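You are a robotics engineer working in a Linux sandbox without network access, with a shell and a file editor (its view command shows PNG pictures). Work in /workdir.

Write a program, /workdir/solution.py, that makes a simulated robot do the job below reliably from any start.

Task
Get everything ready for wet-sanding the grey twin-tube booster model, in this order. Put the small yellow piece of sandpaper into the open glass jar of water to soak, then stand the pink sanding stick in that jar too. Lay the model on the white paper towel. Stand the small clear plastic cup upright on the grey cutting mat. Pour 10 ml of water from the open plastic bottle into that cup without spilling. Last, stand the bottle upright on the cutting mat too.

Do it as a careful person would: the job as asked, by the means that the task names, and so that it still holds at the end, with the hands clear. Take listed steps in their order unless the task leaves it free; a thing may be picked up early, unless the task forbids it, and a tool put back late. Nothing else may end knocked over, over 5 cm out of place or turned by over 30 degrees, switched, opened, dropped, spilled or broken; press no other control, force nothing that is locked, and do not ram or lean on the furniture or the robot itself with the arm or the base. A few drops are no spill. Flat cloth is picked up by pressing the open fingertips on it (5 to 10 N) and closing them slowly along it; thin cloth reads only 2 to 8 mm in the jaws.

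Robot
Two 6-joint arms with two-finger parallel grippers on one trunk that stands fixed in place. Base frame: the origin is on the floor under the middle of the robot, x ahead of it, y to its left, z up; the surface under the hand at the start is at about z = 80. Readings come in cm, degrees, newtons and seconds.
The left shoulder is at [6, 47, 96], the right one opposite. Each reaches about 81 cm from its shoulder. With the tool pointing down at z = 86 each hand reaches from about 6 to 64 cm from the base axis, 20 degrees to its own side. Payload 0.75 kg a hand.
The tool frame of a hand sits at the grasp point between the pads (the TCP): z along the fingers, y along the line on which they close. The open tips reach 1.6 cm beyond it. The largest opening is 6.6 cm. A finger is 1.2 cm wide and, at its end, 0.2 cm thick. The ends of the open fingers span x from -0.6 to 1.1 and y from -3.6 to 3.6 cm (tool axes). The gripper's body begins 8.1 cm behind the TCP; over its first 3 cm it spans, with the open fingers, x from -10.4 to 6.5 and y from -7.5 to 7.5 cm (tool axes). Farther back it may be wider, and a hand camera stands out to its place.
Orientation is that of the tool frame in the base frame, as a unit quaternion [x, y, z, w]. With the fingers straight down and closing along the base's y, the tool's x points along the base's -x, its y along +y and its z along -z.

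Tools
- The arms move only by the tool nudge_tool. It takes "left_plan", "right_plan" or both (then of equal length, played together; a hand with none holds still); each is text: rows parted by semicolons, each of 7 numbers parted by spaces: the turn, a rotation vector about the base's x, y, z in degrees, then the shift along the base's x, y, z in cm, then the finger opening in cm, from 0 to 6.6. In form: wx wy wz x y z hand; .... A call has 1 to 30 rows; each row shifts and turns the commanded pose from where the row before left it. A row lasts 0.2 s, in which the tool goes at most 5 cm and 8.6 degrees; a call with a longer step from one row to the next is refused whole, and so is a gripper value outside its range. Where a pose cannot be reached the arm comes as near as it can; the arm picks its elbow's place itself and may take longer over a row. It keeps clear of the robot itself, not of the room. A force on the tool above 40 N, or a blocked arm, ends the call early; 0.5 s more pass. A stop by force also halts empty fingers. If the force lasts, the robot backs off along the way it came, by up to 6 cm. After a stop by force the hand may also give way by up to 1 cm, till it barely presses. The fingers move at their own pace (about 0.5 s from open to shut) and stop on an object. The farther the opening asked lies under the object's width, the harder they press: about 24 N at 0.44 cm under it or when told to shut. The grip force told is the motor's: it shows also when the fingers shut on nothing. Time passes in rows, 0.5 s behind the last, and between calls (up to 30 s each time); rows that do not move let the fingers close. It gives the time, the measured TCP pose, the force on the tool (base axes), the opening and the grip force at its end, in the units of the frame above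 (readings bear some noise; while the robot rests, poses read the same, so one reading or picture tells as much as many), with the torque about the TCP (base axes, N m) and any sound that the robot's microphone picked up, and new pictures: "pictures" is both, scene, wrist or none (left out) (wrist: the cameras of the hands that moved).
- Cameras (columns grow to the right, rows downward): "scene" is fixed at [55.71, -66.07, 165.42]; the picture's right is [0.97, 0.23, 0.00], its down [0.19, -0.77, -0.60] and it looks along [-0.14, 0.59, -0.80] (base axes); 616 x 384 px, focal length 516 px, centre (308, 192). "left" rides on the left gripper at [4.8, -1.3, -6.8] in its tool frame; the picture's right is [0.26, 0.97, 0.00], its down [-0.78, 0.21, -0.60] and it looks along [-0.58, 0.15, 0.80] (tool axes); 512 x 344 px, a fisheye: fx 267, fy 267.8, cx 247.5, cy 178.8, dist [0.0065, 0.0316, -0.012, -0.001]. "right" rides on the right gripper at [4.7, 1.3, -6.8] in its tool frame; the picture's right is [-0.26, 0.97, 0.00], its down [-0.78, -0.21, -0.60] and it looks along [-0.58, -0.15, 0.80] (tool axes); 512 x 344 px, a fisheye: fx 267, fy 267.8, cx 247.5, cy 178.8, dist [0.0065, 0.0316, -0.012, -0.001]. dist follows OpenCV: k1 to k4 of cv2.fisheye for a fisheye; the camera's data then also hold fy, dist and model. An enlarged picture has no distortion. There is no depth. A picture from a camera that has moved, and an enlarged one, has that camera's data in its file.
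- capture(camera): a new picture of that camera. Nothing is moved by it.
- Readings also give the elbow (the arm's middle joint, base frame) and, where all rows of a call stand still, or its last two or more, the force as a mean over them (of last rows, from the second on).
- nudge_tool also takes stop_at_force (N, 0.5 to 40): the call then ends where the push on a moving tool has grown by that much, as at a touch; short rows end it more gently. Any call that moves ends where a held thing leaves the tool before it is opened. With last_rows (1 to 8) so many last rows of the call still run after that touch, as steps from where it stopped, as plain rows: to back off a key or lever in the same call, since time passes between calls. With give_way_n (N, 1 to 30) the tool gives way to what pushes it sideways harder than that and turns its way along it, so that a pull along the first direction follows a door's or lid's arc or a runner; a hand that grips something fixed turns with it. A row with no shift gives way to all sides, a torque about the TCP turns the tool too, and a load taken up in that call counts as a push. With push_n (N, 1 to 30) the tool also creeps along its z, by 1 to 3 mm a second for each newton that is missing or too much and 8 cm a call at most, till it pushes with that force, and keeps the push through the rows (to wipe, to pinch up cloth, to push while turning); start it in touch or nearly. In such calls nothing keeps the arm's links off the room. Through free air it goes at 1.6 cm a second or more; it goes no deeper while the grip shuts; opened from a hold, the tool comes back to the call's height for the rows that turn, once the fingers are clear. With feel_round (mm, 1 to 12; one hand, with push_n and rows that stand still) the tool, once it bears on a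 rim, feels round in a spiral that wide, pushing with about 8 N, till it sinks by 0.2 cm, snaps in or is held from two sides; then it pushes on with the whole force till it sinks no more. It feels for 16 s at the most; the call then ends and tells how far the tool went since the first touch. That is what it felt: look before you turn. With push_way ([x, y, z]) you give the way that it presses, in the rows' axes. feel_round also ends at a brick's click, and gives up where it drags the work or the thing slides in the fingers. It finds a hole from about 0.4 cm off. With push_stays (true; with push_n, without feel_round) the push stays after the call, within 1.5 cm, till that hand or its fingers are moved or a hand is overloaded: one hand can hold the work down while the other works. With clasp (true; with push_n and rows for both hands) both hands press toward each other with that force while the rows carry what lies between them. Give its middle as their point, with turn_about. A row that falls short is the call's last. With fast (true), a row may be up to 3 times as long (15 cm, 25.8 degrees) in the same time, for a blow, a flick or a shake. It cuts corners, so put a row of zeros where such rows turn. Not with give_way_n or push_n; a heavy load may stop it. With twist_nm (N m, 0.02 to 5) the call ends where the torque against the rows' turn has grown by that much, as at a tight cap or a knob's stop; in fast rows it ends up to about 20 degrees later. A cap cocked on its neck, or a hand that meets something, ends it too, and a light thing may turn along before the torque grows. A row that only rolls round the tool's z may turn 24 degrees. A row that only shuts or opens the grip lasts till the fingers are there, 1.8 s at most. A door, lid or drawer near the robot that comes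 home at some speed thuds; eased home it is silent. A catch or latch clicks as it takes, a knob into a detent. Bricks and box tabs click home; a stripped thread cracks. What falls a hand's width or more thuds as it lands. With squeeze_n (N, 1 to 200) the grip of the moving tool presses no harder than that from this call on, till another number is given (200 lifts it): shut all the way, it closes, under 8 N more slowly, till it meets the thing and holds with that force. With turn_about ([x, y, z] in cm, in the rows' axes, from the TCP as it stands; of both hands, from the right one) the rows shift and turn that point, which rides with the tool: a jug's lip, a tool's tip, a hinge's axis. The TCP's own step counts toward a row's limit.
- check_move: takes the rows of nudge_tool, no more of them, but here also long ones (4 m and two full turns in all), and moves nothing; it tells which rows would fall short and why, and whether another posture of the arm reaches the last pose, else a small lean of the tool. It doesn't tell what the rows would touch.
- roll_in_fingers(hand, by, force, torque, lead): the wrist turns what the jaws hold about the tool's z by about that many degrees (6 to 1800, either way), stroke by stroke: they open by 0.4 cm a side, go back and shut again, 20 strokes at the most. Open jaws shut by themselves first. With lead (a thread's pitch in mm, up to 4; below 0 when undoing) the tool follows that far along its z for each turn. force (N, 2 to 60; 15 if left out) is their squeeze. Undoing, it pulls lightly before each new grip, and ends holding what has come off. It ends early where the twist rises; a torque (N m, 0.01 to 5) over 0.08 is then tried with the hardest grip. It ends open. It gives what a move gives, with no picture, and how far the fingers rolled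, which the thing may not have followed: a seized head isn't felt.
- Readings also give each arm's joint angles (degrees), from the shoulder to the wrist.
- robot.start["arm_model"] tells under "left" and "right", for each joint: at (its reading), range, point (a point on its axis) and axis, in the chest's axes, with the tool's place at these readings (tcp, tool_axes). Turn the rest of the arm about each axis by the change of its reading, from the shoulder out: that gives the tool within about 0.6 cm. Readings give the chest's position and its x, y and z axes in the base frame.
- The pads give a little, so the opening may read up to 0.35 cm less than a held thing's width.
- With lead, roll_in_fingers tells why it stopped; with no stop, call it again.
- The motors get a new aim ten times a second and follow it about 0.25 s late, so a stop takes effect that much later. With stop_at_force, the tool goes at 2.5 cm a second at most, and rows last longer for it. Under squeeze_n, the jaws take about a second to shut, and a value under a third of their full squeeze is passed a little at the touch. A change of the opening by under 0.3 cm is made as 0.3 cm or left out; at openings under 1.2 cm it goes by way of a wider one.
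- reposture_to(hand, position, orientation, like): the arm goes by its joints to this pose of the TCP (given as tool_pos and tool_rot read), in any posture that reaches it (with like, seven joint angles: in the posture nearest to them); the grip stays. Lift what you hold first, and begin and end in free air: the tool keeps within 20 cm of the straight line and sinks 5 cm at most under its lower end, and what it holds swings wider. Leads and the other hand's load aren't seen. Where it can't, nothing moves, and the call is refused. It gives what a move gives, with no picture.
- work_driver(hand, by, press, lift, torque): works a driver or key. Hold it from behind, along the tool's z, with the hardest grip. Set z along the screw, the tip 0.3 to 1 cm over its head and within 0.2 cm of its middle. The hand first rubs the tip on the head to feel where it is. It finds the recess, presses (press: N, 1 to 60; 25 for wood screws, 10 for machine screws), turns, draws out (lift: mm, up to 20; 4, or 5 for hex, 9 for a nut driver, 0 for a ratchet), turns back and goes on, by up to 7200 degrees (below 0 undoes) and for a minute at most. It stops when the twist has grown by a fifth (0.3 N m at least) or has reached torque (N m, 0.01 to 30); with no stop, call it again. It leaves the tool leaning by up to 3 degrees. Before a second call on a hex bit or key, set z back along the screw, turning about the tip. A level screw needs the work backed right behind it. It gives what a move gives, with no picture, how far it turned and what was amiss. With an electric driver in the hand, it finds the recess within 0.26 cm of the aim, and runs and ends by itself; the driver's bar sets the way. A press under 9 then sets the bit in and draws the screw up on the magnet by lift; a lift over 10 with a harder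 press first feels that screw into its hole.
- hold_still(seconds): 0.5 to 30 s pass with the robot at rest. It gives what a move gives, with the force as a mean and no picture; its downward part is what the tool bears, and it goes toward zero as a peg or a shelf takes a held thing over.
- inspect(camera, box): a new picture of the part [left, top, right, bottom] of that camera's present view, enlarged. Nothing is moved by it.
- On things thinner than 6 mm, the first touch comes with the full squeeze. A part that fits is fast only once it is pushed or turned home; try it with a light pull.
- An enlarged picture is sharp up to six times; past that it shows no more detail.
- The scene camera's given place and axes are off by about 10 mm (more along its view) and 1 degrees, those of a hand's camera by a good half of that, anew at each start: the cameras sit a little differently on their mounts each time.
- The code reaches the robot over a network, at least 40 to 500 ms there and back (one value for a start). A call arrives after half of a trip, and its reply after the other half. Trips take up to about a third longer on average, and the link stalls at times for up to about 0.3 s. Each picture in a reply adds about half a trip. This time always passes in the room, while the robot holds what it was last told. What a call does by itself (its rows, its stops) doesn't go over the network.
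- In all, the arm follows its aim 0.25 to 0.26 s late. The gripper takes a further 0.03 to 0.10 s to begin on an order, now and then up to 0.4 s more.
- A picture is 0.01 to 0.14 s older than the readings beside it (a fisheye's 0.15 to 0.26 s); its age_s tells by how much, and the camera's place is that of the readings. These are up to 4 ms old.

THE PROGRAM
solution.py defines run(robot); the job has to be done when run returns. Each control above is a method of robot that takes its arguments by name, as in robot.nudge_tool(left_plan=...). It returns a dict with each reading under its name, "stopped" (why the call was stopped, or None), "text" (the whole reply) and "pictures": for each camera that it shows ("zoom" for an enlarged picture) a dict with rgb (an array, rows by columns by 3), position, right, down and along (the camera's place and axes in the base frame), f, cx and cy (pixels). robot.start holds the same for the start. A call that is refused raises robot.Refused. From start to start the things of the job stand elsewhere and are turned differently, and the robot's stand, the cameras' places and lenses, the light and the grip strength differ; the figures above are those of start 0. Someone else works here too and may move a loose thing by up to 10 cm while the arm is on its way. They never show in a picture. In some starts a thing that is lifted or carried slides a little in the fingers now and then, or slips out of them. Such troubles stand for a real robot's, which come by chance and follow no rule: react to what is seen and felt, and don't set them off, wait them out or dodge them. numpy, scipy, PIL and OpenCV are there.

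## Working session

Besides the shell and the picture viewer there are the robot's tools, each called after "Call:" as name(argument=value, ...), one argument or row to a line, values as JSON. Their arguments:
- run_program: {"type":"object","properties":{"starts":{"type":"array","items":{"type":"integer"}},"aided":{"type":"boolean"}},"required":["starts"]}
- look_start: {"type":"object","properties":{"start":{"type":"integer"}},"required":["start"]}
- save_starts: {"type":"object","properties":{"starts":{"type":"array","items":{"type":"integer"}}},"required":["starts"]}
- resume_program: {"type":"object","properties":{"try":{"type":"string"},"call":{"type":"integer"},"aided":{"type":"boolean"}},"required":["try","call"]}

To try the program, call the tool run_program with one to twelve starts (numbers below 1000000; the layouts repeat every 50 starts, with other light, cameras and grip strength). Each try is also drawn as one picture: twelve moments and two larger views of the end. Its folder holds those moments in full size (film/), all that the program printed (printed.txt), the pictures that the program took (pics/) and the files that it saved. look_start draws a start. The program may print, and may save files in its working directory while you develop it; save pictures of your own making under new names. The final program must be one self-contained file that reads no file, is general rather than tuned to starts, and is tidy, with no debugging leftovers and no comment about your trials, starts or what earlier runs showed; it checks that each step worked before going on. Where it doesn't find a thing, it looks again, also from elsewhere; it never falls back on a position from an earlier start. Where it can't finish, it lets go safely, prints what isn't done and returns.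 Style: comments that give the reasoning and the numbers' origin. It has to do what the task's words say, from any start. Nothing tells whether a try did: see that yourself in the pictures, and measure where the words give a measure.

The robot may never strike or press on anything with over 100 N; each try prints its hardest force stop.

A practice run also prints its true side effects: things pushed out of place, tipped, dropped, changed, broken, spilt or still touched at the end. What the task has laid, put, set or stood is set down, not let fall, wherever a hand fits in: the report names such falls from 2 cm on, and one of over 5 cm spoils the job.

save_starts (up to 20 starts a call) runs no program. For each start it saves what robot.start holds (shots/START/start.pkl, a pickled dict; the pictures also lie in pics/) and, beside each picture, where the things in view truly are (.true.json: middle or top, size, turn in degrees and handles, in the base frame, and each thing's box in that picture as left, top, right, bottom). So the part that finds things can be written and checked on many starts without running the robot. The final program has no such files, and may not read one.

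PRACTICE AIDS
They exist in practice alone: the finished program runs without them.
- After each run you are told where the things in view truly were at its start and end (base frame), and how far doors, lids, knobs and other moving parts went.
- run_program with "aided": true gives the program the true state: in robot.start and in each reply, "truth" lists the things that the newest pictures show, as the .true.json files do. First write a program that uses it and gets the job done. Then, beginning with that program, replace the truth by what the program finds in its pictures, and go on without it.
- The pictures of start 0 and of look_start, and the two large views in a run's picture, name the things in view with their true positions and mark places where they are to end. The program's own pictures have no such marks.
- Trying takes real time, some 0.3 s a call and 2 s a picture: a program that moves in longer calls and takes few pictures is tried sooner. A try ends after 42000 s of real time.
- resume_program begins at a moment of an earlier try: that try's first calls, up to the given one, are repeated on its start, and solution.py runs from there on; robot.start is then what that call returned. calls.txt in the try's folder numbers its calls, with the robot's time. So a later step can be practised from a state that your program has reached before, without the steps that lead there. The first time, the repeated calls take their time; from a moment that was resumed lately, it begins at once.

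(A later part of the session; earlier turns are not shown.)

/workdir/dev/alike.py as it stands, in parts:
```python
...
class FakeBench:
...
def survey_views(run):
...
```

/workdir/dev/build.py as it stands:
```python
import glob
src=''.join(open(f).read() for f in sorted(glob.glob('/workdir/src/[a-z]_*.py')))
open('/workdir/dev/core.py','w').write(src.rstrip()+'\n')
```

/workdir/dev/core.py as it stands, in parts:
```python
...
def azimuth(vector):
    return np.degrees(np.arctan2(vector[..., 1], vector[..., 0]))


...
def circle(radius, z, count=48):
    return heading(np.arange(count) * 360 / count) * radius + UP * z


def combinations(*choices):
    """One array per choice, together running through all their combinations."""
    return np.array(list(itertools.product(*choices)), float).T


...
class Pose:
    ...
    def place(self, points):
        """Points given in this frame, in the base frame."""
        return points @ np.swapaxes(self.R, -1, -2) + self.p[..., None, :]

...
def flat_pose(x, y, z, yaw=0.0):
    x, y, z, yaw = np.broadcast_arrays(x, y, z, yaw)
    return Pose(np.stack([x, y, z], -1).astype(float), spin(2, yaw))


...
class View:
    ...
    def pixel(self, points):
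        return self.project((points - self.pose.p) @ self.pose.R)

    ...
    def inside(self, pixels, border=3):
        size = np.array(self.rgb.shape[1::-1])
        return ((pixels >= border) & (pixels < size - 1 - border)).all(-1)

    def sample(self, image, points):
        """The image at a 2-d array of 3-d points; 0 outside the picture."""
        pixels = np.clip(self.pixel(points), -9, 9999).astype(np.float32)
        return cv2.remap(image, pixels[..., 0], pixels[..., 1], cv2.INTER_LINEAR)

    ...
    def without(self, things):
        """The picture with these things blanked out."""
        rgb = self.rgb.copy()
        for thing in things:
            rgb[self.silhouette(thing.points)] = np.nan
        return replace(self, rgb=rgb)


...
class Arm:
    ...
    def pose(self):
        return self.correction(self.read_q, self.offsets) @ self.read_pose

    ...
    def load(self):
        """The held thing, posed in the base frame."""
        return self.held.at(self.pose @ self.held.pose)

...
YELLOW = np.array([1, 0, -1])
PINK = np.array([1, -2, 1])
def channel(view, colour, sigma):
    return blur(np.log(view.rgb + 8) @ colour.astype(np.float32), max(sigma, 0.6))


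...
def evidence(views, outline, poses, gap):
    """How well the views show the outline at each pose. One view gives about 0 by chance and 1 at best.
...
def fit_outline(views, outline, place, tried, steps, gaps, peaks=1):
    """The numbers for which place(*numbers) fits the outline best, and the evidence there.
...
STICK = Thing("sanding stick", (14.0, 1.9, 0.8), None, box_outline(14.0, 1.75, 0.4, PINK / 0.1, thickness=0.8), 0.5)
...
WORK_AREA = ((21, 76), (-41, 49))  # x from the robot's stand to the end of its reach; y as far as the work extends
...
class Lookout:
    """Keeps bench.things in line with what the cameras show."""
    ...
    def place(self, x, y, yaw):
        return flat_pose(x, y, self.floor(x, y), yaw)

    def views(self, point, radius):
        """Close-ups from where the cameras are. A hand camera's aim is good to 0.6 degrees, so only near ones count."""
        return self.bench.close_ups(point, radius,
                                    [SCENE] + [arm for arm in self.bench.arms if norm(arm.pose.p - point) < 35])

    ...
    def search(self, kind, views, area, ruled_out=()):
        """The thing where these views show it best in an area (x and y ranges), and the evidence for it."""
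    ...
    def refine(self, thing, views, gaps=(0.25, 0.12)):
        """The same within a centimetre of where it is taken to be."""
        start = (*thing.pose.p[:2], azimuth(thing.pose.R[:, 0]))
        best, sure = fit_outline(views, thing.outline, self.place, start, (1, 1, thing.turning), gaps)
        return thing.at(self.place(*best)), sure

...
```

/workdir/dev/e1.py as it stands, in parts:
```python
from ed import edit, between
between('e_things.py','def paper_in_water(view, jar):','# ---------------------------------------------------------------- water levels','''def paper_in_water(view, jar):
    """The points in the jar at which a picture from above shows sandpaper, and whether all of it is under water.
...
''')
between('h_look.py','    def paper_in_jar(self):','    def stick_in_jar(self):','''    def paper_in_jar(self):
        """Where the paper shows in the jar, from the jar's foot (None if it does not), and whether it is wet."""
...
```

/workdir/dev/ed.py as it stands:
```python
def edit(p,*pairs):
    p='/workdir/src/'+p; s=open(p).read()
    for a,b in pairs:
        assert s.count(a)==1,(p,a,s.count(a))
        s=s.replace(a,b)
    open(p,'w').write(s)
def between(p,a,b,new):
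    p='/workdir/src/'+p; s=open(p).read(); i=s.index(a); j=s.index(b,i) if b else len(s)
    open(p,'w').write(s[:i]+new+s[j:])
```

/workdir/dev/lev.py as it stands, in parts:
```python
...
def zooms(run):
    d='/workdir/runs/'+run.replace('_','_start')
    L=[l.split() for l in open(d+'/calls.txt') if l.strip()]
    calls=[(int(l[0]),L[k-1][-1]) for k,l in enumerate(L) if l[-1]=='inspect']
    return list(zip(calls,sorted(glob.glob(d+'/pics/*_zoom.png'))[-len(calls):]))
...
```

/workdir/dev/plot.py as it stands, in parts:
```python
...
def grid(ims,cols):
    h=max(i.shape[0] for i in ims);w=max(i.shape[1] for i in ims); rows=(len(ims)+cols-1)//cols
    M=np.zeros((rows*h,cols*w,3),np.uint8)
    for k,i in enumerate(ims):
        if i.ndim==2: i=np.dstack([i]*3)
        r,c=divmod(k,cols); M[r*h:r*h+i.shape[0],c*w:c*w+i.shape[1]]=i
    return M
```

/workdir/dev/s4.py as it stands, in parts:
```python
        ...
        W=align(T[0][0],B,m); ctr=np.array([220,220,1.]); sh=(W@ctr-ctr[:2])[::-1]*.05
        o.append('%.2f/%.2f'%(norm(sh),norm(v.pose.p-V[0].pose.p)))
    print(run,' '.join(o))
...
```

```bash
cd /workdir/dev; export OMP_NUM_THREADS=1; cat > pinks.py <<'E'
from alike import *
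for run in sys.argv[1:]:
    try: views,mat=survey_views(run)
    except Exception as e: continue
    if not views: continue
    L=Lookout(FakeBench(mat)); area=np.array([(21,60),(-30,45)])+np.array([0,mat.p[1]])[:,None]
    a,sa=L.search(STICK,views,area)
    pts=a.pose.place(np.c_[np.linspace(-6,6,25),np.zeros(25),np.full(25,.8)])
    o=[]
    for v in views[1:]:
        if v.inside(v.pixel(pts),5).all():
            p=channel(v,PINK,0); s=v.sample(p-np.nanmedian(p),pts); o.append(np.percentile(s,[10,50,100]))
    br=max((np.percentile(channel(v,PINK,0)-np.median(channel(v,PINK,0)),99.8) for v in views[5:6]))
    print(run,'%.2f'%sa,np.round(np.max(o,0),2) if o else None,'top of brush tile %.2f'%br,flush=True)
E
R=$(cat runs.txt); A=$(echo $R | tr ' ' '\n' | awk 'NR%2==1'); B=$(echo $R | tr ' ' '\n' | awk 'NR%2==0')
(timeout 570 python3 pinks.py $A > a1.txt 2>&1 &) ; timeout 570 python3 pinks.py $B > a2.txt 2>&1; sleep 15; cat a1.txt a2.txt | sort -t'[' -k2 | cut -c1-80 | paste - - 
```

```text
061_2006 0.53 [-0.02  0.01  0.2 ] top of brush tile 0.72	046_234 0.56 [-0.02  0.12  0.5 ] top of brush tile 0.61
046_226 0.67 [0.01 0.18 0.22] top of brush tile 0.35	044_133 0.63 [0.03 0.16 0.22] top of brush tile 0.05
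053_46 0.67 [0.04 0.15 0.17] top of brush tile 0.66	047_283 0.64 [0.04 0.17 0.22] top of brush tile 0.07
052_40 0.73 [0.05 0.2  0.21] top of brush tile 0.05	047_270 0.73 [0.07 0.19 0.2 ] top of brush tile 0.52
054_1039 0.73 [0.07 0.19 0.21] top of brush tile 0.05	061_2035 0.73 [0.07 0.19 0.21] top of brush tile 0.63
047_265 0.73 [0.07 0.2  0.21] top of brush tile 0.53	045_163 0.72 [0.07 0.2  0.22] top of brush tile 0.04
053_44 0.70 [0.07 0.2  0.22] top of brush tile 0.67	046_228 0.74 [0.07 0.2  0.23] top of brush tile 0.05
054_1019 0.73 [0.07 0.21 0.22] top of brush tile 0.04	045_179 0.74 [0.07 0.22 0.22] top of brush tile 0.04
047_268 0.68 [0.08 0.16 0.18] top of brush tile 0.75	047_250 0.55 [0.08 0.18 0.23] top of brush tile 0.07
053_49 0.76 [0.08 0.2  0.21] top of brush tile 0.46	044_119 0.81 [0.08 0.2  0.21] top of brush tile 0.79
050_87 0.75 [0.08 0.2  0.22] top of brush tile 0.06	045_156 0.75 [0.08 0.2  0.23] top of brush tile 0.06
047_266 0.73 [0.08 0.2  0.24] top of brush tile 0.10	045_172 0.73 [0.08 0.21 0.22] top of brush tile 0.04
045_181 0.72 [0.08 0.21 0.22] top of brush tile 0.04	044_129 0.72 [0.08 0.21 0.23] top of brush tile 0.07
052_42 0.68 [0.08 0.21 0.24] top of brush tile 0.05	051_237 0.71 [0.09 0.18 0.2 ] top of brush tile 0.04
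047_277 0.68 [0.09 0.18 0.42] top of brush tile 0.67	051_187 0.76 [0.09 0.19 0.22] top of brush tile 0.06
047_253 0.71 [0.09 0.2  0.21] top of brush tile 0.05	047_257 0.67 [0.09 0.2  0.21] top of brush tile 0.05
049_37 0.75 [0.09 0.2  0.21] top of brush tile 0.41	044_104 0.74 [0.09 0.2  0.21] top of brush tile 0.47
044_132 0.67 [0.09 0.2  0.22] top of brush tile 0.05	053_48 0.70 [0.09 0.2  0.22] top of brush tile 0.05
061_2003 0.74 [0.09 0.2  0.22] top of brush tile 0.05	061_2012 0.73 [0.09 0.2  0.22] top of brush tile 0.05
044_102 0.72 [0.09 0.2  0.22] top of brush tile 0.06	053_47 0.67 [0.09 0.2  0.22] top of brush tile 0.07
050_137 0.78 [0.09 0.21 0.22] top of brush tile 0.06	044_105 0.75 [0.09 0.21 0.22] top of brush tile 0.63
046_231 0.71 [0.1  0.17 0.18] top of brush tile 0.05	053_45 0.71 [0.1  0.18 0.22] top of brush tile 0.05
045_164 0.76 [0.1  0.19 0.21] top of brush tile 0.04	049_35 0.72 [0.1  0.19 0.21] top of brush tile 0.04
052_43 0.70 [0.1  0.19 0.21] top of brush tile 0.05	047_275 0.73 [0.1  0.2  0.21] top of brush tile 0.50
045_159 0.76 [0.1  0.2  0.22] top of brush tile 0.05	045_180 0.74 [0.1  0.2  0.22] top of brush tile 0.55
044_108 0.67 [0.1  0.2  0.23] top of brush tile 0.05	046_214 0.73 [0.1  0.2  0.23] top of brush tile 0.05
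045_151 0.70 [0.1  0.21 0.22] top of brush tile 0.05	044_117 0.76 [0.1  0.22 0.23] top of brush tile 0.23
054_1017 0.73 [0.1  0.22 0.25] top of brush tile 0.06	054_1037 0.73 [0.11 0.2  0.22] top of brush tile 0.63
045_155 0.71 [0.11 0.2  0.23] top of brush tile 0.05	045_161 0.69 [0.11 0.2  0.23] top of brush tile 0.09
046_222 0.70 [0.11 0.21 0.22] top of brush tile 0.20	052_39 0.71 [0.11 0.21 0.23] top of brush tile 0.05
054_1021 0.70 [0.11 0.21 0.23] top of brush tile 0.08	046_208 0.69 [0.11 0.21 0.25] top of brush tile 0.07
061_2011 0.73 [0.11 0.22 0.23] top of brush tile 0.05	054_1009 0.74 [0.11 0.23 0.24] top of brush tile 0.05
052_41 0.75 [0.12 0.2  0.22] top of brush tile 0.10	044_127 0.74 [0.12 0.21 0.23] top of brush tile 0.06
054_1004 0.72 [0.12 0.21 0.23] top of brush tile 0.73	046_212 0.69 [0.12 0.22 0.23] top of brush tile 0.04
061_2024 0.69 [0.12 0.22 0.24] top of brush tile 0.03	051_287 0.71 [0.12 0.22 0.24] top of brush tile 0.49
049_36 0.75 [0.12 0.23 0.24] top of brush tile 0.05	061_2018 0.73 [0.12 0.23 0.25] top of brush tile 0.05
054_1032 0.67 [0.13 0.21 0.23] top of brush tile 0.12	044_113 0.70 [0.13 0.21 0.24] top of brush tile 0.06
045_174 0.73 [0.13 0.24 0.27] top of brush tile 0.06	061_2026 0.74 [0.14 0.23 0.25] top of brush tile 0.05
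```

```bash
cd /workdir/dev; export OMP_NUM_THREADS=1; python3 - <<'E'
from ed import edit
edit('d_sight','''def without_blue(view):
    """The picture with all that is deep blue blanked out, as the bottle's ring and cap would pass for water."""
    blue = channel(view, -YELLOW, 0)
    return replace(view, rgb=np.where((blue > np.nanmedian(blue) + 0.6)[..., None], np.nan, view.rgb))
''','''def blanked(view, colour, limit):
    """The picture without all that has that much more of a colour than most of it has."""
    amount = channel(view, colour, 0)
    return replace(view, rgb=np.where((amount > np.nanmedian(amount) + limit)[..., None], np.nan, view.rgb))


def without_blue(view):
    """The bottle's deep blue ring and cap would pass for water."""
    return blanked(view, -YELLOW, 0.6)
''')
edit('h_look','''without(vessels) for view in views]
''','''without(vessels) for view in views]
        if kind.name == STICK.name:  # it is 0.2 pinker than the bench; the red brush, at 0.6, would pass for it
            views = [blanked(view, PINK, 0.35) for view in views]
''')
edit('e_things','''The colour changes that count as clear are about a third
# of those that they show against the bench.''','''The colour changes that count as clear are a third to
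# a half of those that they show against the bench.''')
E
python3 build.py; R="061_2006 044_119 046_234 047_265 047_270 053_46 053_44 047_250 047_266 044_113 044_133 047_283"; A=$(echo $R | tr ' ' '\n' | awk 'NR%2==1'); B=$(echo $R | tr ' ' '\n' | awk 'NR%2==0')
(timeout 570 python3 alike.py BOTTLE,JAR,CUP,MODEL,STICK,TOWEL $A > a1.txt 2>&1 &) ; timeout 570 python3 alike.py BOTTLE,JAR,CUP,MODEL,STICK,TOWEL $B > a2.txt 2>&1; sleep 20; cat a1.txt a2.txt
```

```text
061_2006 cam    6, 103 bottle 1.62 / 0.49 (71,40) | jar 0.49 / 0.40 (21,11) | cup 1.60 / 0.61 (61,30) | model 1.03 / 0.72 (71,3) | sandin 1.06 / 0.65 (59,-41) | paper  1.28 / 0.73 (44,-35)
046_234 cam   75,  51 bottle 1.74 / 0.43 (70,-26) | jar 1.34 / 0.40 (20,-16) | cup 1.71 / 0.61 (28,20) | model 1.80 / 0.78 (66,-40) | sandin 1.28 / 0.88 (31,18) | paper  1.89 / 0.95 (47,-34)
047_270 cam   78,  47 bottle 1.62 / 0.44 (41,6) | jar 1.21 / 0.63 (29,6) | cup 1.60 / 0.54 (55,8) | model 1.62 / 0.78 (21,18) | sandin 1.46 / 1.01 (58,-42) | paper  1.79 / 0.91 (41,-13)
053_44 cam  -23,  -6 bottle 1.60 / 0.35 (43,-14) | jar 1.31 / 0.47 (76,15) | cup 1.62 / 0.76 (64,32) | model 1.29 / 0.66 (70,-8) | sandin 1.39 / 0.68 (65,-14) | paper  1.54 / 0.78 (44,-33)
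047_266 cam   87, -54 bottle 1.58 / 0.42 (73,22) | jar 1.39 / 0.54 (46,5) | cup 1.39 / 0.78 (69,9) | model 1.39 / 0.81 (68,-7) | sandin 1.46 / 0.59 (28,-3) | paper  1.88 / 0.98 (41,-11)
044_133 cam   56, -69 bottle 1.38 / 0.45 (40,-18) | jar 1.39 / 0.47 (76,13) | cup 1.56 / 0.69 (63,9) | model 1.55 / 0.77 (73,-5) | sandin 0.53 / 0.56 (27,-6) | paper  1.33 / 0.83 (41,-12)
044_119 cam   43,  73 bottle 1.68 / 0.35 (59,-20) | jar 1.26 / 0.48 (61,-41) | cup 0.63 / 0.49 (65,13) | model 1.28 / 0.80 (59,-40) | sandin 1.63 / 1.25 (56,-41) | paper  1.94 / 0.88 (41,-33)
047_265 cam   71,  85 bottle 1.70 / 0.43 (38,9) | jar 1.34 / 0.80 (64,32) | cup 1.75 / 0.72 (69,37) | model 1.65 / 0.76 (57,-40) | sandin 1.46 / 1.08 (57,-41) | paper  1.92 / 0.87 (41,-34)
053_46 cam   91, -38 bottle 1.59 / 0.37 (73,45) | jar 1.30 / 0.50 (41,-2) | cup 1.72 / 0.60 (56,0) | model 1.27 / 0.67 (67,-7) | sandin 1.35 / 0.89 (57,-41) | paper  1.86 / 0.93 (42,-33)
047_250 cam   88, -57 bottle 1.73 / 0.47 (52,-1) | jar 1.38 / 0.41 (68,4) | cup 1.54 / 0.83 (64,29) | model 1.36 / 0.76 (22,26) | sandin 0.58 / 0.60 (21,-26) | paper  1.89 / 0.97 (41,-13)
044_113 cam   64, -69 bottle 1.59 / 0.52 (75,5) | jar 1.46 / 0.55 (41,5) | cup 0.78 / 0.74 (67,9) | model 1.42 / 0.59 (69,-8) | sandin 1.39 / 0.69 (30,-7) | paper  1.33 / 1.01 (44,-10)
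047_283 cam   51, -64 bottle 1.50 / 0.59 (68,0) | jar 1.38 / 0.74 (74,17) | cup 1.60 / 0.90 (76,21) | model 1.49 / 0.54 (70,-3) | sandin 0.96 / 0.57 (24,-6) | paper  1.29 / 1.04 (38,-11)Traceback (most recent call last):
  File "<stdin>", line 2, in <module>
  File "/workdir/dev/ed.py", line 2, in edit
    p='/workdir/src/'+p; s=open(p).read()
                           ~~~~^^^
FileNotFoundError: [Errno 2] No such file or directory: '/workdir/src/d_sight'
```

```bash
cd /workdir/dev; export OMP_NUM_THREADS=1; python3 - <<'E'
from ed import edit
edit('d_sight.py','''def without_blue(view):
    """The picture with all that is deep blue blanked out, as the bottle's ring and cap would pass for water."""
    blue = channel(view, -YELLOW, 0)
    return replace(view, rgb=np.where((blue > np.nanmedian(blue) + 0.6)[..., None], np.nan, view.rgb))
''','''def blanked(view, colour, limit):
    """The picture without all that has that much more of a colour than most of it has."""
    amount = channel(view, colour, 0)
    return replace(view, rgb=np.where((amount > np.nanmedian(amount) + limit)[..., None], np.nan, view.rgb))


def without_blue(view):
    """The bottle's deep blue ring and cap would pass for water."""
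    return blanked(view, -YELLOW, 0.6)
''')
edit('h_look.py','''without(vessels) for view in views]
''','''without(vessels) for view in views]
        if kind.name == STICK.name:  # it is 0.2 pinker than the bench; the red brush, at 0.6, would pass for it
            views = [blanked(view, PINK, 0.35) for view in views]
''')
edit('e_things.py','''The colour changes that count as clear are about a third
# of those that they show against the bench.''','''The colour changes that count as clear are a third to
# a half of those that they show against the bench.''')
E
python3 build.py; R=$(cat runs.txt); A=$(echo $R | tr ' ' '\n' | awk 'NR%2==1'); B=$(echo $R | tr ' ' '\n' | awk 'NR%2==0')
(timeout 570 python3 alike.py STICK $A > a1.txt 2>&1 &) ; timeout 570 python3 alike.py STICK $B > a2.txt 2>&1; sleep 20; cat a1.txt a2.txt | sort | paste - - 
```

```text
044_102 cam   70, -66 sandin 1.43 / 0.56 (38,35)	044_104 cam   83, -44 sandin 1.47 / 0.44 (54,-36)
044_105 cam   83, -43 sandin 1.49 / 0.61 (75,25)	044_108 cam   77, -59 sandin 1.35 / 0.62 (21,-32)
044_113 cam   64, -69 sandin 1.40 / 0.69 (30,-7)	044_117 cam   56, -59 sandin 1.51 / 0.51 (43,47)
044_119 cam   43,  73 sandin 1.63 / 1.25 (56,-41)	044_127 cam   60, -70 sandin 1.48 / 0.57 (27,-3)
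044_129 cam   85, -82 sandin 1.45 / 0.66 (28,-4)	044_132 cam   50, -71 sandin 1.33 / 0.58 (27,-7)
044_133 cam   56, -69 sandin 1.25 / 0.52 (26,-2)	045_151 cam   58,-102 sandin 1.39 / 0.47 (26,-4)
045_155 cam   60, -67 sandin 1.43 / 0.59 (26,-6)	045_156 cam   56, -66 sandin 1.50 / 0.62 (26,-7)
045_159 cam   79, -62 sandin 1.53 / 0.51 (33,5)	045_161 cam   86, -47 sandin 1.39 / 0.49 (26,-3)
045_163 cam   73, -49 sandin 1.44 / 0.57 (32,1)	045_164 cam   75, -54 sandin 1.51 / 0.53 (26,2)
045_172 cam   45, -75 sandin 1.45 / 0.57 (48,39)	045_174 cam   58, -57 sandin 1.46 / 0.63 (27,-7)
045_179 cam   73, -55 sandin 1.48 / 0.62 (22,37)	045_180 cam   67, -62 sandin 1.48 / 0.54 (43,43)
045_181 cam   68, -46 sandin 1.45 / 0.49 (33,-7)	046_208 cam   41, -66 sandin 1.39 / 0.51 (32,-11)
046_212 cam   54, -69 sandin 1.38 / 0.46 (27,2)	046_214 cam   30, -66 sandin 1.45 / 0.49 (55,43)
046_222 cam   82, -67 sandin 1.39 / 0.59 (32,-6)	046_226 cam   92, -40 sandin 1.35 / 0.46 (21,-2)
046_228 cam   72, -93 sandin 1.48 / 0.60 (28,-7)	046_231 cam   31, -63 sandin 1.42 / 0.57 (33,-7)
046_234 cam   75,  51 sandin 1.28 / 1.12 (31,18)	047_250 cam   88, -57 sandin 1.10 / 0.70 (38,7)
047_253 cam   58, -60 sandin 1.42 / 0.50 (27,-7)	047_257 cam   85, -56 sandin 1.35 / 0.53 (27,-5)
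047_265 cam   71,  85 sandin 1.46 / 1.08 (57,-41)	047_266 cam   87, -54 sandin 1.46 / 0.71 (29,43)
047_268 cam   91, -41 sandin 1.36 / 0.59 (21,-38)	047_270 cam   78,  47 sandin 1.46 / 1.01 (58,-42)
047_273 skip IndexError('list index out of range')	047_275 cam   68, -65 sandin 1.47 / 0.48 (34,7)
047_277 cam   89, -40 sandin 1.37 / 0.63 (75,41)	047_283 cam   51, -64 sandin 1.29 / 0.57 (24,-6)
049_35 cam   30, -68 sandin 1.44 / 0.49 (23,-8)	049_36 cam   63, -44 sandin 1.50 / 0.51 (34,-7)
049_37 cam   55, -74 sandin 1.51 / 0.49 (29,35)	050_137 cam   42, -76 sandin 1.56 / 0.48 (32,-11)
050_87 cam   66, -66 sandin 1.51 / 0.52 (22,-11)	051_187 cam   68, -62 sandin 1.51 / 0.46 (34,6)
051_237 cam   73, -54 sandin 1.43 / 0.46 (36,7)	051_287 cam   89, -54 sandin 1.43 / 0.45 (36,6)
052_39 cam   66, -64 sandin 1.42 / 0.55 (71,-10)	052_40 cam   43, -68 sandin 1.47 / 0.44 (42,3)
052_41 cam   61,-101 sandin 1.49 / 0.51 (75,-4)	052_42 cam   75, -59 sandin 1.36 / 0.64 (24,37)
052_43 cam   79, -92 sandin 1.40 / 0.48 (25,-7)	053_44 cam  -23,  -6 sandin 1.39 / 0.51 (73,-20)
053_45 cam   65, -72 sandin 1.43 / 0.57 (32,-7)	053_46 cam   91, -38 sandin 1.35 / 0.89 (57,-41)
053_47 cam   82, -93 sandin 1.35 / 0.48 (38,6)	053_48 cam   43, -68 sandin 1.40 / 0.46 (57,43)
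053_49 cam   74, -91 sandin 1.51 / 0.53 (44,37)	054_1004 cam   93, -49 sandin 1.45 / 0.55 (58,-42)
054_1009 cam   72, -64 sandin 1.48 / 0.56 (34,5)	054_1017 cam   76, -54 sandin 1.47 / 0.59 (26,-7)
054_1019 cam   91, -70 sandin 1.45 / 0.57 (70,40)	054_1021 cam   33, -70 sandin 1.39 / 0.51 (25,-7)
054_1032 cam   85, -55 sandin 1.34 / 0.59 (26,-2)	054_1037 cam   88, -57 sandin 1.45 / 0.45 (55,-36)
054_1039 cam   83, -53 sandin 1.46 / 0.43 (26,41)	061_2003 cam   73, -52 sandin 1.47 / 0.52 (26,2)
061_2006 cam    6, 103 sandin 1.37 / 1.06 (24,6)	061_2011 cam   71, -64 sandin 1.46 / 0.64 (26,-7)
061_2012 cam   75, -57 sandin 1.46 / 0.63 (76,-4)	061_2018 cam   78, -56 sandin 1.45 / 0.56 (70,-10)
061_2024 cam   79, -63 sandin 1.38 / 0.52 (27,-8)	061_2026 cam   76, -64 sandin 1.48 / 0.55 (31,-3)
061_2035 cam   84, -48 sandin 1.45 / 0.52 (45,44)	Traceback (most recent call last):
  File "<stdin>", line 2, in <module>
  File "/workdir/dev/ed.py", line 3, in edit
    for a,b in pairs:
        ^^^
ValueError: too many values to unpack (expected 2)
```

```bash
cd /workdir/dev; export OMP_NUM_THREADS=1; cat ed.py; python3 - <<'E' || exit 1
from ed import edit
edit('d_sight.py',('''def without_blue(view):
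    """The picture with all that is deep blue blanked out, as the bottle's ring and cap would pass for water."""
    blue = channel(view, -YELLOW, 0)
    return replace(view, rgb=np.where((blue > np.nanmedian(blue) + 0.6)[..., None], np.nan, view.rgb))
''','''def blanked(view, colour, limit):
    """The picture without all that has that much more of a colour than most of it has."""
    amount = channel(view, colour, 0)
    return replace(view, rgb=np.where((amount > np.nanmedian(amount) + limit)[..., None], np.nan, view.rgb))


def without_blue(view):
    """The bottle's deep blue ring and cap would pass for water."""
    return blanked(view, -YELLOW, 0.6)
'''))
edit('h_look.py',('''without(vessels) for view in views]
''','''without(vessels) for view in views]
        if kind.name == STICK.name:  # it is 0.2 pinker than the bench; the red brush, at 0.6, would pass for it
            views = [blanked(view, PINK, 0.35) for view in views]
'''))
edit('e_things.py',('''The colour changes that count as clear are about a third
# of those that they show against the bench.''','''The colour changes that count as clear are a third to
# a half of those that they show against the bench.'''))
E
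python3 build.py; grep -c blanked core.py; cat a1.txt a2.txt | sort > before.txt; R="061_2006 044_119 046_234 047_265 047_270 053_46 053_44 047_250 047_266 044_113 044_133 047_283"; A=$(echo $R | tr ' ' '\n' | awk 'NR%2==1'); B=$(echo $R | tr ' ' '\n' | awk 'NR%2==0')
(timeout 570 python3 alike.py STICK $A > a1.txt 2>&1 &) ; timeout 570 python3 alike.py STICK $B > a2.txt 2>&1; sleep 8; cat a1.txt a2.txt | sort
```

```text
def edit(p,*pairs):
    p='/workdir/src/'+p; s=open(p).read()
    for a,b in pairs:
        assert s.count(a)==1,(p,a,s.count(a))
        s=s.replace(a,b)
    open(p,'w').write(s)
def between(p,a,b,new):
    p='/workdir/src/'+p; s=open(p).read(); i=s.index(a); j=s.index(b,i) if b else len(s)
    open(p,'w').write(s[:i]+new+s[j:])
5
044_113 cam   64, -69 sandin 1.40 / 0.69 (30,-7)
044_119 cam   43,  73 sandin 1.63 / 0.48 (36,7)
044_133 cam   56, -69 sandin 1.25 / 0.52 (26,-2)
046_234 cam   75,  51 sandin 1.12 / 0.57 (41,8)
047_250 cam   88, -57 sandin 1.10 / 0.70 (38,7)
047_265 cam   71,  85 sandin 1.46 / 0.57 (68,33)
047_266 cam   87, -54 sandin 1.18 / 0.59 (28,-3)
047_270 cam   78,  47 sandin 1.46 / 0.51 (27,3)
047_283 cam   51, -64 sandin 1.29 / 0.57 (24,-6)
053_44 cam  -23,  -6 sandin 1.39 / 0.51 (73,-20)
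053_46 cam   91, -38 sandin 1.35 / 0.49 (74,28)
061_2006 cam    6, 103 sandin 1.06 / 0.73 (38,4)
```

```bash
cd /workdir/dev; export OMP_NUM_THREADS=1; cat > bl.py <<'E'
from alike import *
ims=[]
for run in sys.argv[1:]:
    views,mat=survey_views(run)
    L=Lookout(FakeBench(mat)); area=WORK_AREA+np.array([0,mat.p[1]])[:,None]
    a,sa=L.search(STICK,views,area); print(run,a.pose.p,sa)
    v=max(views,key=lambda v:evidence([v],STICK.outline,a.pose[None] if False else flat_pose(*[np.array([q]) for q in (*a.pose.p,azimuth(a.pose.R[:,0]))]),.12)[0])
    b=blanked(without_blue(v),PINK,.35); im=np.where(np.isnan(b.rgb),[0,255,0],b.rgb).astype(np.uint8)[...,::-1].copy()
    for e in STICK.outline:
        for p in v.pixel(a.pose.place(e.points)): cv2.circle(im,tuple(map(int,p)),1,(255,0,0),-1)
    ims.append(cv2.resize(im,(720,450)))
cv2.imwrite('m.png',grid(ims,2))
E
python3 bl.py 047_266 061_2006 046_234 044_119
```

```text
047_266 [26.07 -5.77 80.  ] 0.5892113670706749
061_2006 [ 24.15 -13.72  80.  ] 0.5313589908182621
046_234 [31.45 -3.33 80.  ] 0.558823473751545
044_119 [24.08 10.38 80.  ] 0.8149667158722878
```

View /workdir/dev/m.png

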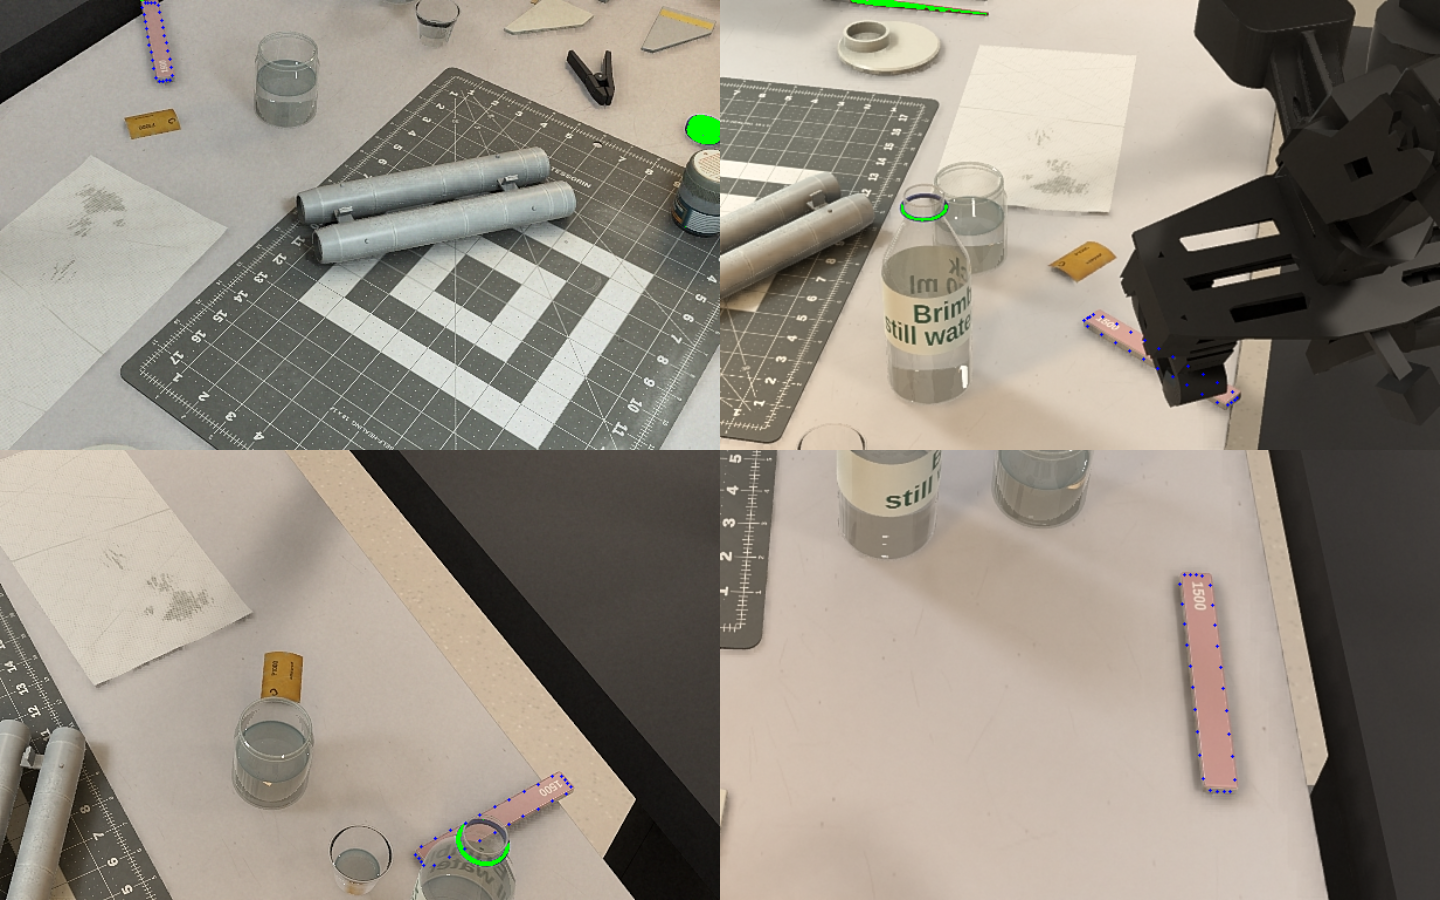

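```bash
cd /workdir/dev; export OMP_NUM_THREADS=1; cat > bl2.py <<'E'
from alike import *
views,mat=survey_views(sys.argv[1])
L=Lookout(FakeBench(mat)); area=WORK_AREA+np.array([0,mat.p[1]])[:,None]
a,sa=L.search(STICK,views,area); a2,s2=L.refine(a,views); print(a.pose.p,sa,a2.pose.p,s2)
P=flat_pose(*[np.array([q]) for q in (*a2.pose.p,azimuth(a2.pose.R[:,0]))])
ims=[]
for v in views:
    b=blanked(without_blue(v),PINK,.35); e=[evidence([w],STICK.outline,P,.12)[0] for w in (v,without_blue(v),b)]
    print(np.round(e,2), 'median pink %.2f'%np.median(channel(v,PINK,0)), np.isnan(b.rgb).mean().round(3))
    if e[0]>.3: ims.append(np.where(np.isnan(b.rgb),[0,255,0],b.rgb).astype(np.uint8)[...,::-1].copy())
cv2.imwrite('m.png',grid([cv2.resize(i,(616,384)) for i in ims],2))
E
python3 bl2.py 047_266
```

```text
[26.07 -5.77 80.  ] 0.5892113670706749 [25.92 -5.69 80.  ] 0.731924906373024
[0.24 0.24 0.31] median pink -0.04 0.007
[0.42 0.42 0.42] median pink -0.03 0.0
[0.56 0.56 0.54] median pink -0.03 0.0
[0.68 0.68 0.54] median pink -0.02 0.001
[0.73 0.73 0.58] median pink -0.02 0.001
[0. 0. 0.] median pink -0.05 0.001
[0.54 0.54 0.51] median pink -0.05 0.002
[0. 0. 0.] median pink -0.04 0.032
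[0. 0. 0.] median pink -0.03 0.038
```

View /workdir/dev/m.png

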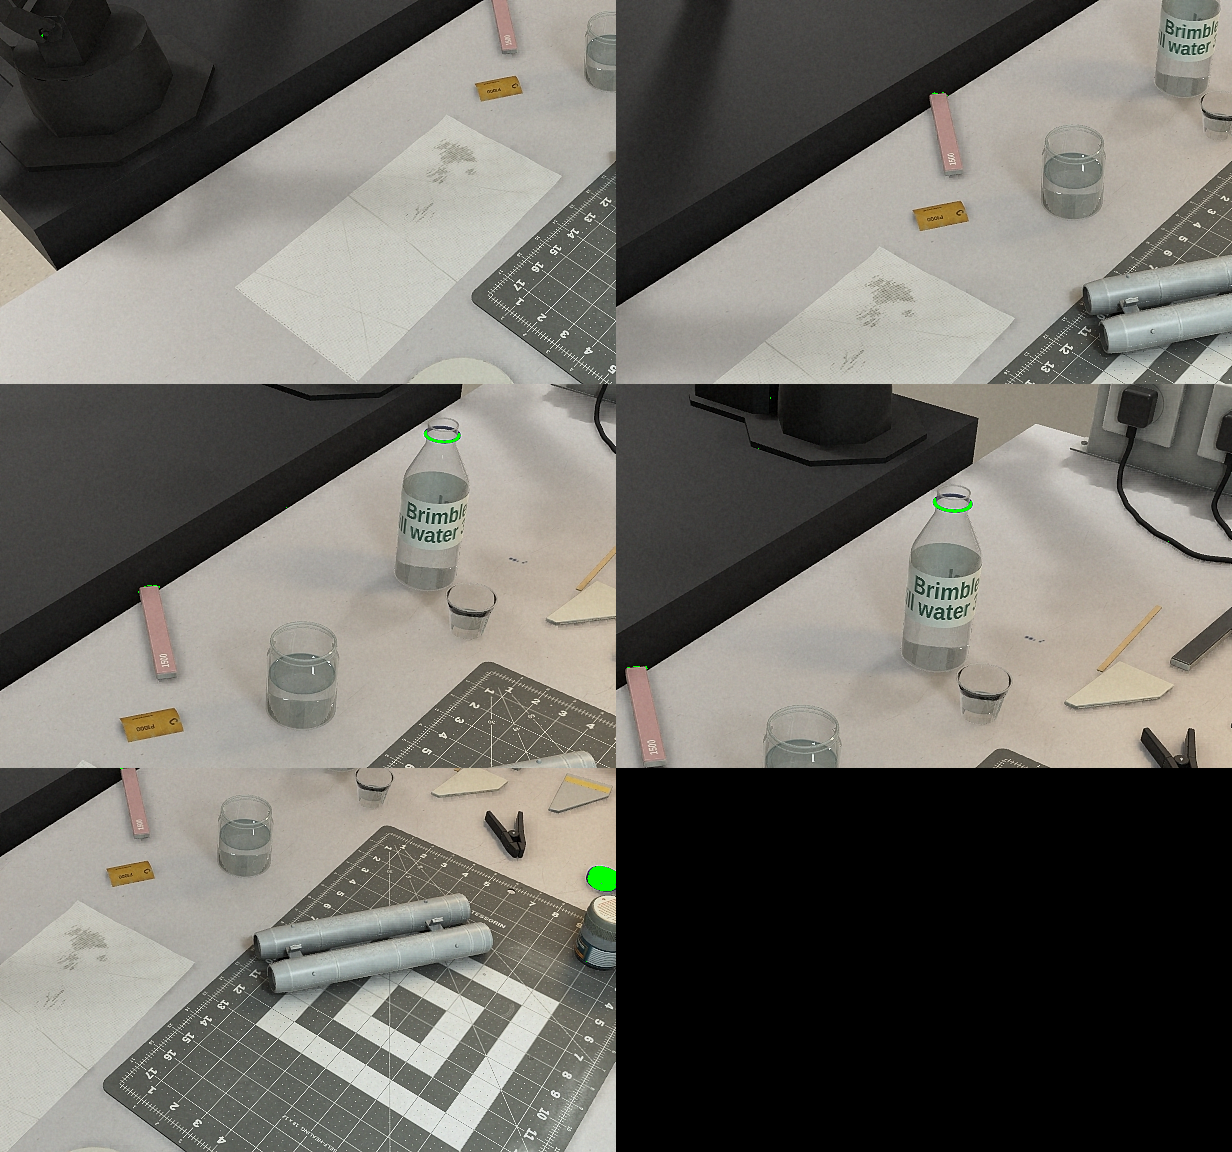

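```bash
cd /workdir/dev; export OMP_NUM_THREADS=1; cat > bl3.py <<'E'
from alike import *
opts=[(9,0),(.35,0),(.45,0),(.35,1.5),(.4,1.5),(.35,2.5)]
def bl(view,limit,s):
    amount = channel(view, PINK, s)
    return replace(view, rgb=np.where((amount > np.nanmedian(amount) + limit)[..., None], np.nan, view.rgb))
for run in sys.argv[1:]:
    views,mat=survey_views(run)
    L=Lookout(FakeBench(mat)); area=np.array([(21,60),(-30,45)])+np.array([0,mat.p[1]])[:,None]
    a,sa=L.search(STICK,views,area); o=[]
    for limit,s in opts:
        core.blanked_=None
        W=[bl(without_blue(v),limit,s) for v in views]
        t=L.refine(a,W)[1]
        tried=combinations(np.arange(50,66,1.),mat.p[1]+np.arange(-50,-38,1.),np.arange(-90,90,10)).T
        f=fit_outline(W,STICK.outline,L.place,tried,(1,1,STICK.turning),(.5,.25,.12),4)[1]
        o.append('%.2f/%.2f'%(t/.5,f/.5))
    print(run,'  '.join(o),flush=True)
E
R="061_2006 044_119 046_234 047_265 047_270 053_46 047_277 047_250 047_266 044_113 044_133 047_283"; A=$(echo $R | tr ' ' '\n' | awk 'NR%2==1'); B=$(echo $R | tr ' ' '\n' | awk 'NR%2==0')
(timeout 570 python3 bl3.py $A > a1.txt 2>&1 &) ; timeout 570 python3 bl3.py $B > a2.txt 2>&1; sleep 12; cat a1.txt a2.txt | sort
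```

```text
044_113 1.40/0.00  1.40/0.00  1.40/0.00  1.40/0.00  1.40/0.00  1.40/0.00
044_119 1.63/1.25  1.63/0.67  1.63/0.89  1.63/0.89  1.63/0.89  1.63/0.89
044_133 1.25/0.00  1.25/0.00  1.25/0.00  1.25/0.00  1.25/0.00  1.25/0.00
046_234 1.12/1.29  1.12/0.56  1.12/0.56  1.12/0.56  1.12/0.58  1.12/1.11
047_250 1.10/0.14  1.10/0.14  1.10/0.14  1.10/0.14  1.10/0.14  1.10/0.14
047_265 1.46/1.08  1.46/0.67  1.46/0.56  1.46/0.92  1.46/0.92  1.46/0.92
047_266 1.46/0.37  1.18/0.16  1.26/0.16  1.46/0.16  1.46/0.16  1.46/0.16
047_270 1.46/0.97  1.46/0.53  1.46/0.53  1.46/0.41  1.46/0.78  1.46/0.89
047_277 1.37/0.60  1.34/0.31  1.37/0.31  1.37/0.34  1.37/0.37  1.37/0.41
047_283 1.29/0.00  1.29/0.00  1.29/0.00  1.29/0.00  1.29/0.00  1.29/0.00
053_46 1.34/0.89  1.34/0.59  1.34/0.59  1.34/0.59  1.34/0.35  1.34/0.60
061_2006 1.06/1.37  1.06/0.54  1.06/0.66  1.06/0.66  1.06/0.66  1.06/0.66
```

```bash
cd /workdir/dev; export OMP_NUM_THREADS=1; sed -i 's/^opts=.*/opts=[(9,0),(.35,0),(.3,1.0),(.35,1.0),(.3,1.5),(.35,1.5)]/' bl3.py; cat > bl4.py <<'E'
from alike import *
opts=[(9,0),(.35,0),(.3,1.0),(.35,1.0),(.3,1.5),(.35,1.5)]
def bl(view,limit,s):
    amount = channel(view, PINK, s)
    return replace(view, rgb=np.where((amount > np.nanmedian(amount) + limit)[..., None], np.nan, view.rgb))
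run='061_2006'; views,mat=survey_views(run); L=Lookout(FakeBench(mat)); Z={c:f for (c,prev),f in zooms(run)}
for c in (106,107,111,116,130,134,138,56):
    v=load(Z[c]); o=[]
    for limit,s in opts:
        W=[bl(without_blue(v),limit,s)]
        tried=combinations(np.arange(48,70,1.),mat.p[1]+np.arange(-54,-36,1.),np.arange(-90,90,10)).T if c!=56 else combinations(np.arange(18,34,1.),np.arange(-20,-4,1.),np.arange(-90,90,10)).T
        o.append('%.2f'%(fit_outline(W,STICK.outline,L.place,tried,(1,1,STICK.turning),(.5,.25,.12),4)[1]/.5))
    print(c,v.pose.p.round(),'  '.join(o))
E
python3 bl4.py > a3.txt 2>&1 & 
R="061_2006 044_119 046_234 047_265 047_270 053_46 047_277 047_266"; timeout 570 python3 bl3.py $R; cat a3.txt
```

```text
061_2006 1.06/1.37  1.06/0.54  1.06/0.66  1.06/0.66  1.06/0.66  1.06/0.66
044_119 1.63/1.25  1.63/0.67  1.63/0.67  1.63/0.67  1.63/0.71  1.63/0.89
046_234 1.12/1.29  1.12/0.56  1.12/0.56  1.12/0.56  1.12/0.56  1.12/0.56
047_265 1.46/1.08  1.46/0.67  1.46/0.67  1.46/0.67  1.46/0.42  1.46/0.92
047_270 1.46/0.97  1.46/0.53  1.46/0.53  1.46/0.53  1.46/0.53  1.46/0.41
053_46 1.34/0.89  1.34/0.59  1.34/0.59  1.34/0.59  1.34/0.59  1.34/0.59
047_277 1.37/0.60  1.34/0.31  1.34/0.31  1.37/0.31  1.35/0.31  1.37/0.34
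047_266 1.46/0.37  1.18/0.16  1.24/0.16  1.27/0.16  1.44/0.16  1.46/0.16
106 [ 40. -59. 105.] 0.91  0.58  0.58  0.58  0.58  0.58
107 [ 39. -59. 105.] 0.75  0.58  0.58  0.58  0.58  0.58
111 [ 40. -60.  94.] 0.85  0.45  0.45  0.45  0.40  0.45
116 [ 42. -59.  90.] 0.81  0.39  0.39  0.39  0.39  0.39
130 [ 39. -18. 109.] 0.00  0.00  0.00  0.00  0.00  0.00
134 [ 38. -12. 108.] 0.03  0.03  0.03  0.03  0.03  0.03
138 [ 62. -59. 108.] 0.87  0.61  0.61  0.61  0.61  0.61
56 [ 35. -19. 110.] 1.28  1.09  1.09  1.09  1.09  1.12
```

```bash
cd /workdir/dev; export OMP_NUM_THREADS=1; cat > bl5.py <<'E'
from alike import *
opts=[(.3,1.5),(.35,1.5),(.4,1.5),(.45,1.5),(.45,0)]
def bl(view,limit,s):
    amount = channel(view, PINK, s)
    return replace(view, rgb=np.where((amount > np.nanmedian(amount) + limit)[..., None], np.nan, view.rgb))
for run in sys.argv[1:]:
    try: views,mat=survey_views(run)
    except Exception: continue
    if not views: continue
    L=Lookout(FakeBench(mat)); area=np.array([(21,50),(-25,35)])+np.array([0,mat.p[1]])[:,None]
    a,sa=L.search(STICK,views,area); rows=[]
    for (c,prev),f in zooms(run):
        if c>135: break
        v=load(f)
        if v.pose.p[2]>125 or not v.inside(v.pixel(a.middle),30): continue
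        tried=combinations(a.pose.p[0]+np.arange(-4,4.1,1.),a.pose.p[1]+np.arange(-4,4.1,1.),azimuth(a.pose.R[:,0])+np.arange(-10,11,5)).T
        best,s=fit_outline([v],STICK.outline,L.place,tried,(1,1,STICK.turning),(.5,.25,.12),1)
        if s>.5:
            P=L.place(*best[:,None]); p=channel(v,PINK,1.5); top=np.nanmax(v.sample(p-np.median(p),P[0].place(np.c_[np.linspace(-6,6,25),np.zeros(25),np.full(25,.8)])))
            rows.append([top]+[evidence([bl(v,*o)],STICK.outline,P,.12)[0]/s for o in opts])
    if rows: rows=np.array(rows); print(run,len(rows),'top %.2f'%rows[:,0].max(),'worst share',rows[:,1:].min(0).round(2),flush=True)
E
R=$(cat runs.txt); A=$(echo $R | tr ' ' '\n' | awk 'NR%4==1'); B=$(echo $R | tr ' ' '\n' | awk 'NR%4==0')
(timeout 560 python3 bl5.py $A > a1.txt 2>&1 &) ; timeout 560 python3 bl5.py $B > a2.txt 2>&1; sleep 12; cat a1.txt a2.txt | sort
```

```text
044_105 7 top 0.20 worst share [1. 1. 1. 1. 1.]
044_108 6 top 0.21 worst share [1. 1. 1. 1. 1.]
044_119 8 top 0.21 worst share [1. 1. 1. 1. 1.]
044_127 7 top 0.20 worst share [1. 1. 1. 1. 1.]
044_133 7 top 0.21 worst share [1. 1. 1. 1. 1.]
045_151 6 top 0.22 worst share [1. 1. 1. 1. 1.]
045_159 5 top 0.20 worst share [1. 1. 1. 1. 1.]
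045_161 6 top 0.20 worst share [1. 1. 1. 1. 1.]
045_172 8 top 0.22 worst share [1. 1. 1. 1. 1.]
045_174 7 top 0.23 worst share [1. 1. 1. 1. 1.]
045_181 8 top 0.22 worst share [1. 1. 1. 1. 1.]
046_208 7 top 0.22 worst share [1. 1. 1. 1. 1.]
046_214 3 top 0.20 worst share [1. 1. 1. 1. 1.]
046_222 7 top 0.22 worst share [1. 1. 1. 1. 1.]
046_231 5 top 0.21 worst share [1. 1. 1. 1. 1.]
046_234 7 top 0.25 worst share [1. 1. 1. 1. 1.]
047_257 6 top 0.21 worst share [1. 1. 1. 1. 1.]
047_265 5 top 0.21 worst share [1. 1. 1. 1. 1.]
047_270 4 top 0.23 worst share [1. 1. 1. 1. 1.]
047_283 8 top 0.21 worst share [1. 1. 1. 1. 1.]
049_35 6 top 0.21 worst share [1. 1. 1. 1. 1.]
050_137 8 top 0.22 worst share [1. 1. 1. 1. 1.]
051_237 9 top 0.21 worst share [1. 1. 1. 1. 1.]
051_287 8 top 0.21 worst share [1. 1. 1. 1. 1.]
052_41 8 top 0.21 worst share [1. 1. 1. 1. 1.]
052_42 9 top 0.23 worst share [1. 1. 1. 1. 1.]
053_45 7 top 0.23 worst share [1. 1. 1. 1. 1.]
053_46 3 top 0.21 worst share [1. 1. 1. 1. 1.]
053_49 4 top 0.21 worst share [1. 1. 1. 1. 1.]
054_1004 6 top 0.21 worst share [1. 1. 1. 1. 1.]
054_1019 6 top 0.21 worst share [1. 1. 1. 1. 1.]
054_1021 4 top 0.21 worst share [1. 1. 1. 1. 1.]
054_1039 7 top 0.21 worst share [1. 1. 1. 1. 1.]
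061_2003 3 top 0.21 worst share [1. 1. 1. 1. 1.]
061_2012 8 top 0.21 worst share [1. 1. 1. 1. 1.]
061_2018 8 top 0.22 worst share [1. 1. 1. 1. 1.]
061_2035 7 top 0.21 worst share [1. 1. 1. 1. 1.]
```

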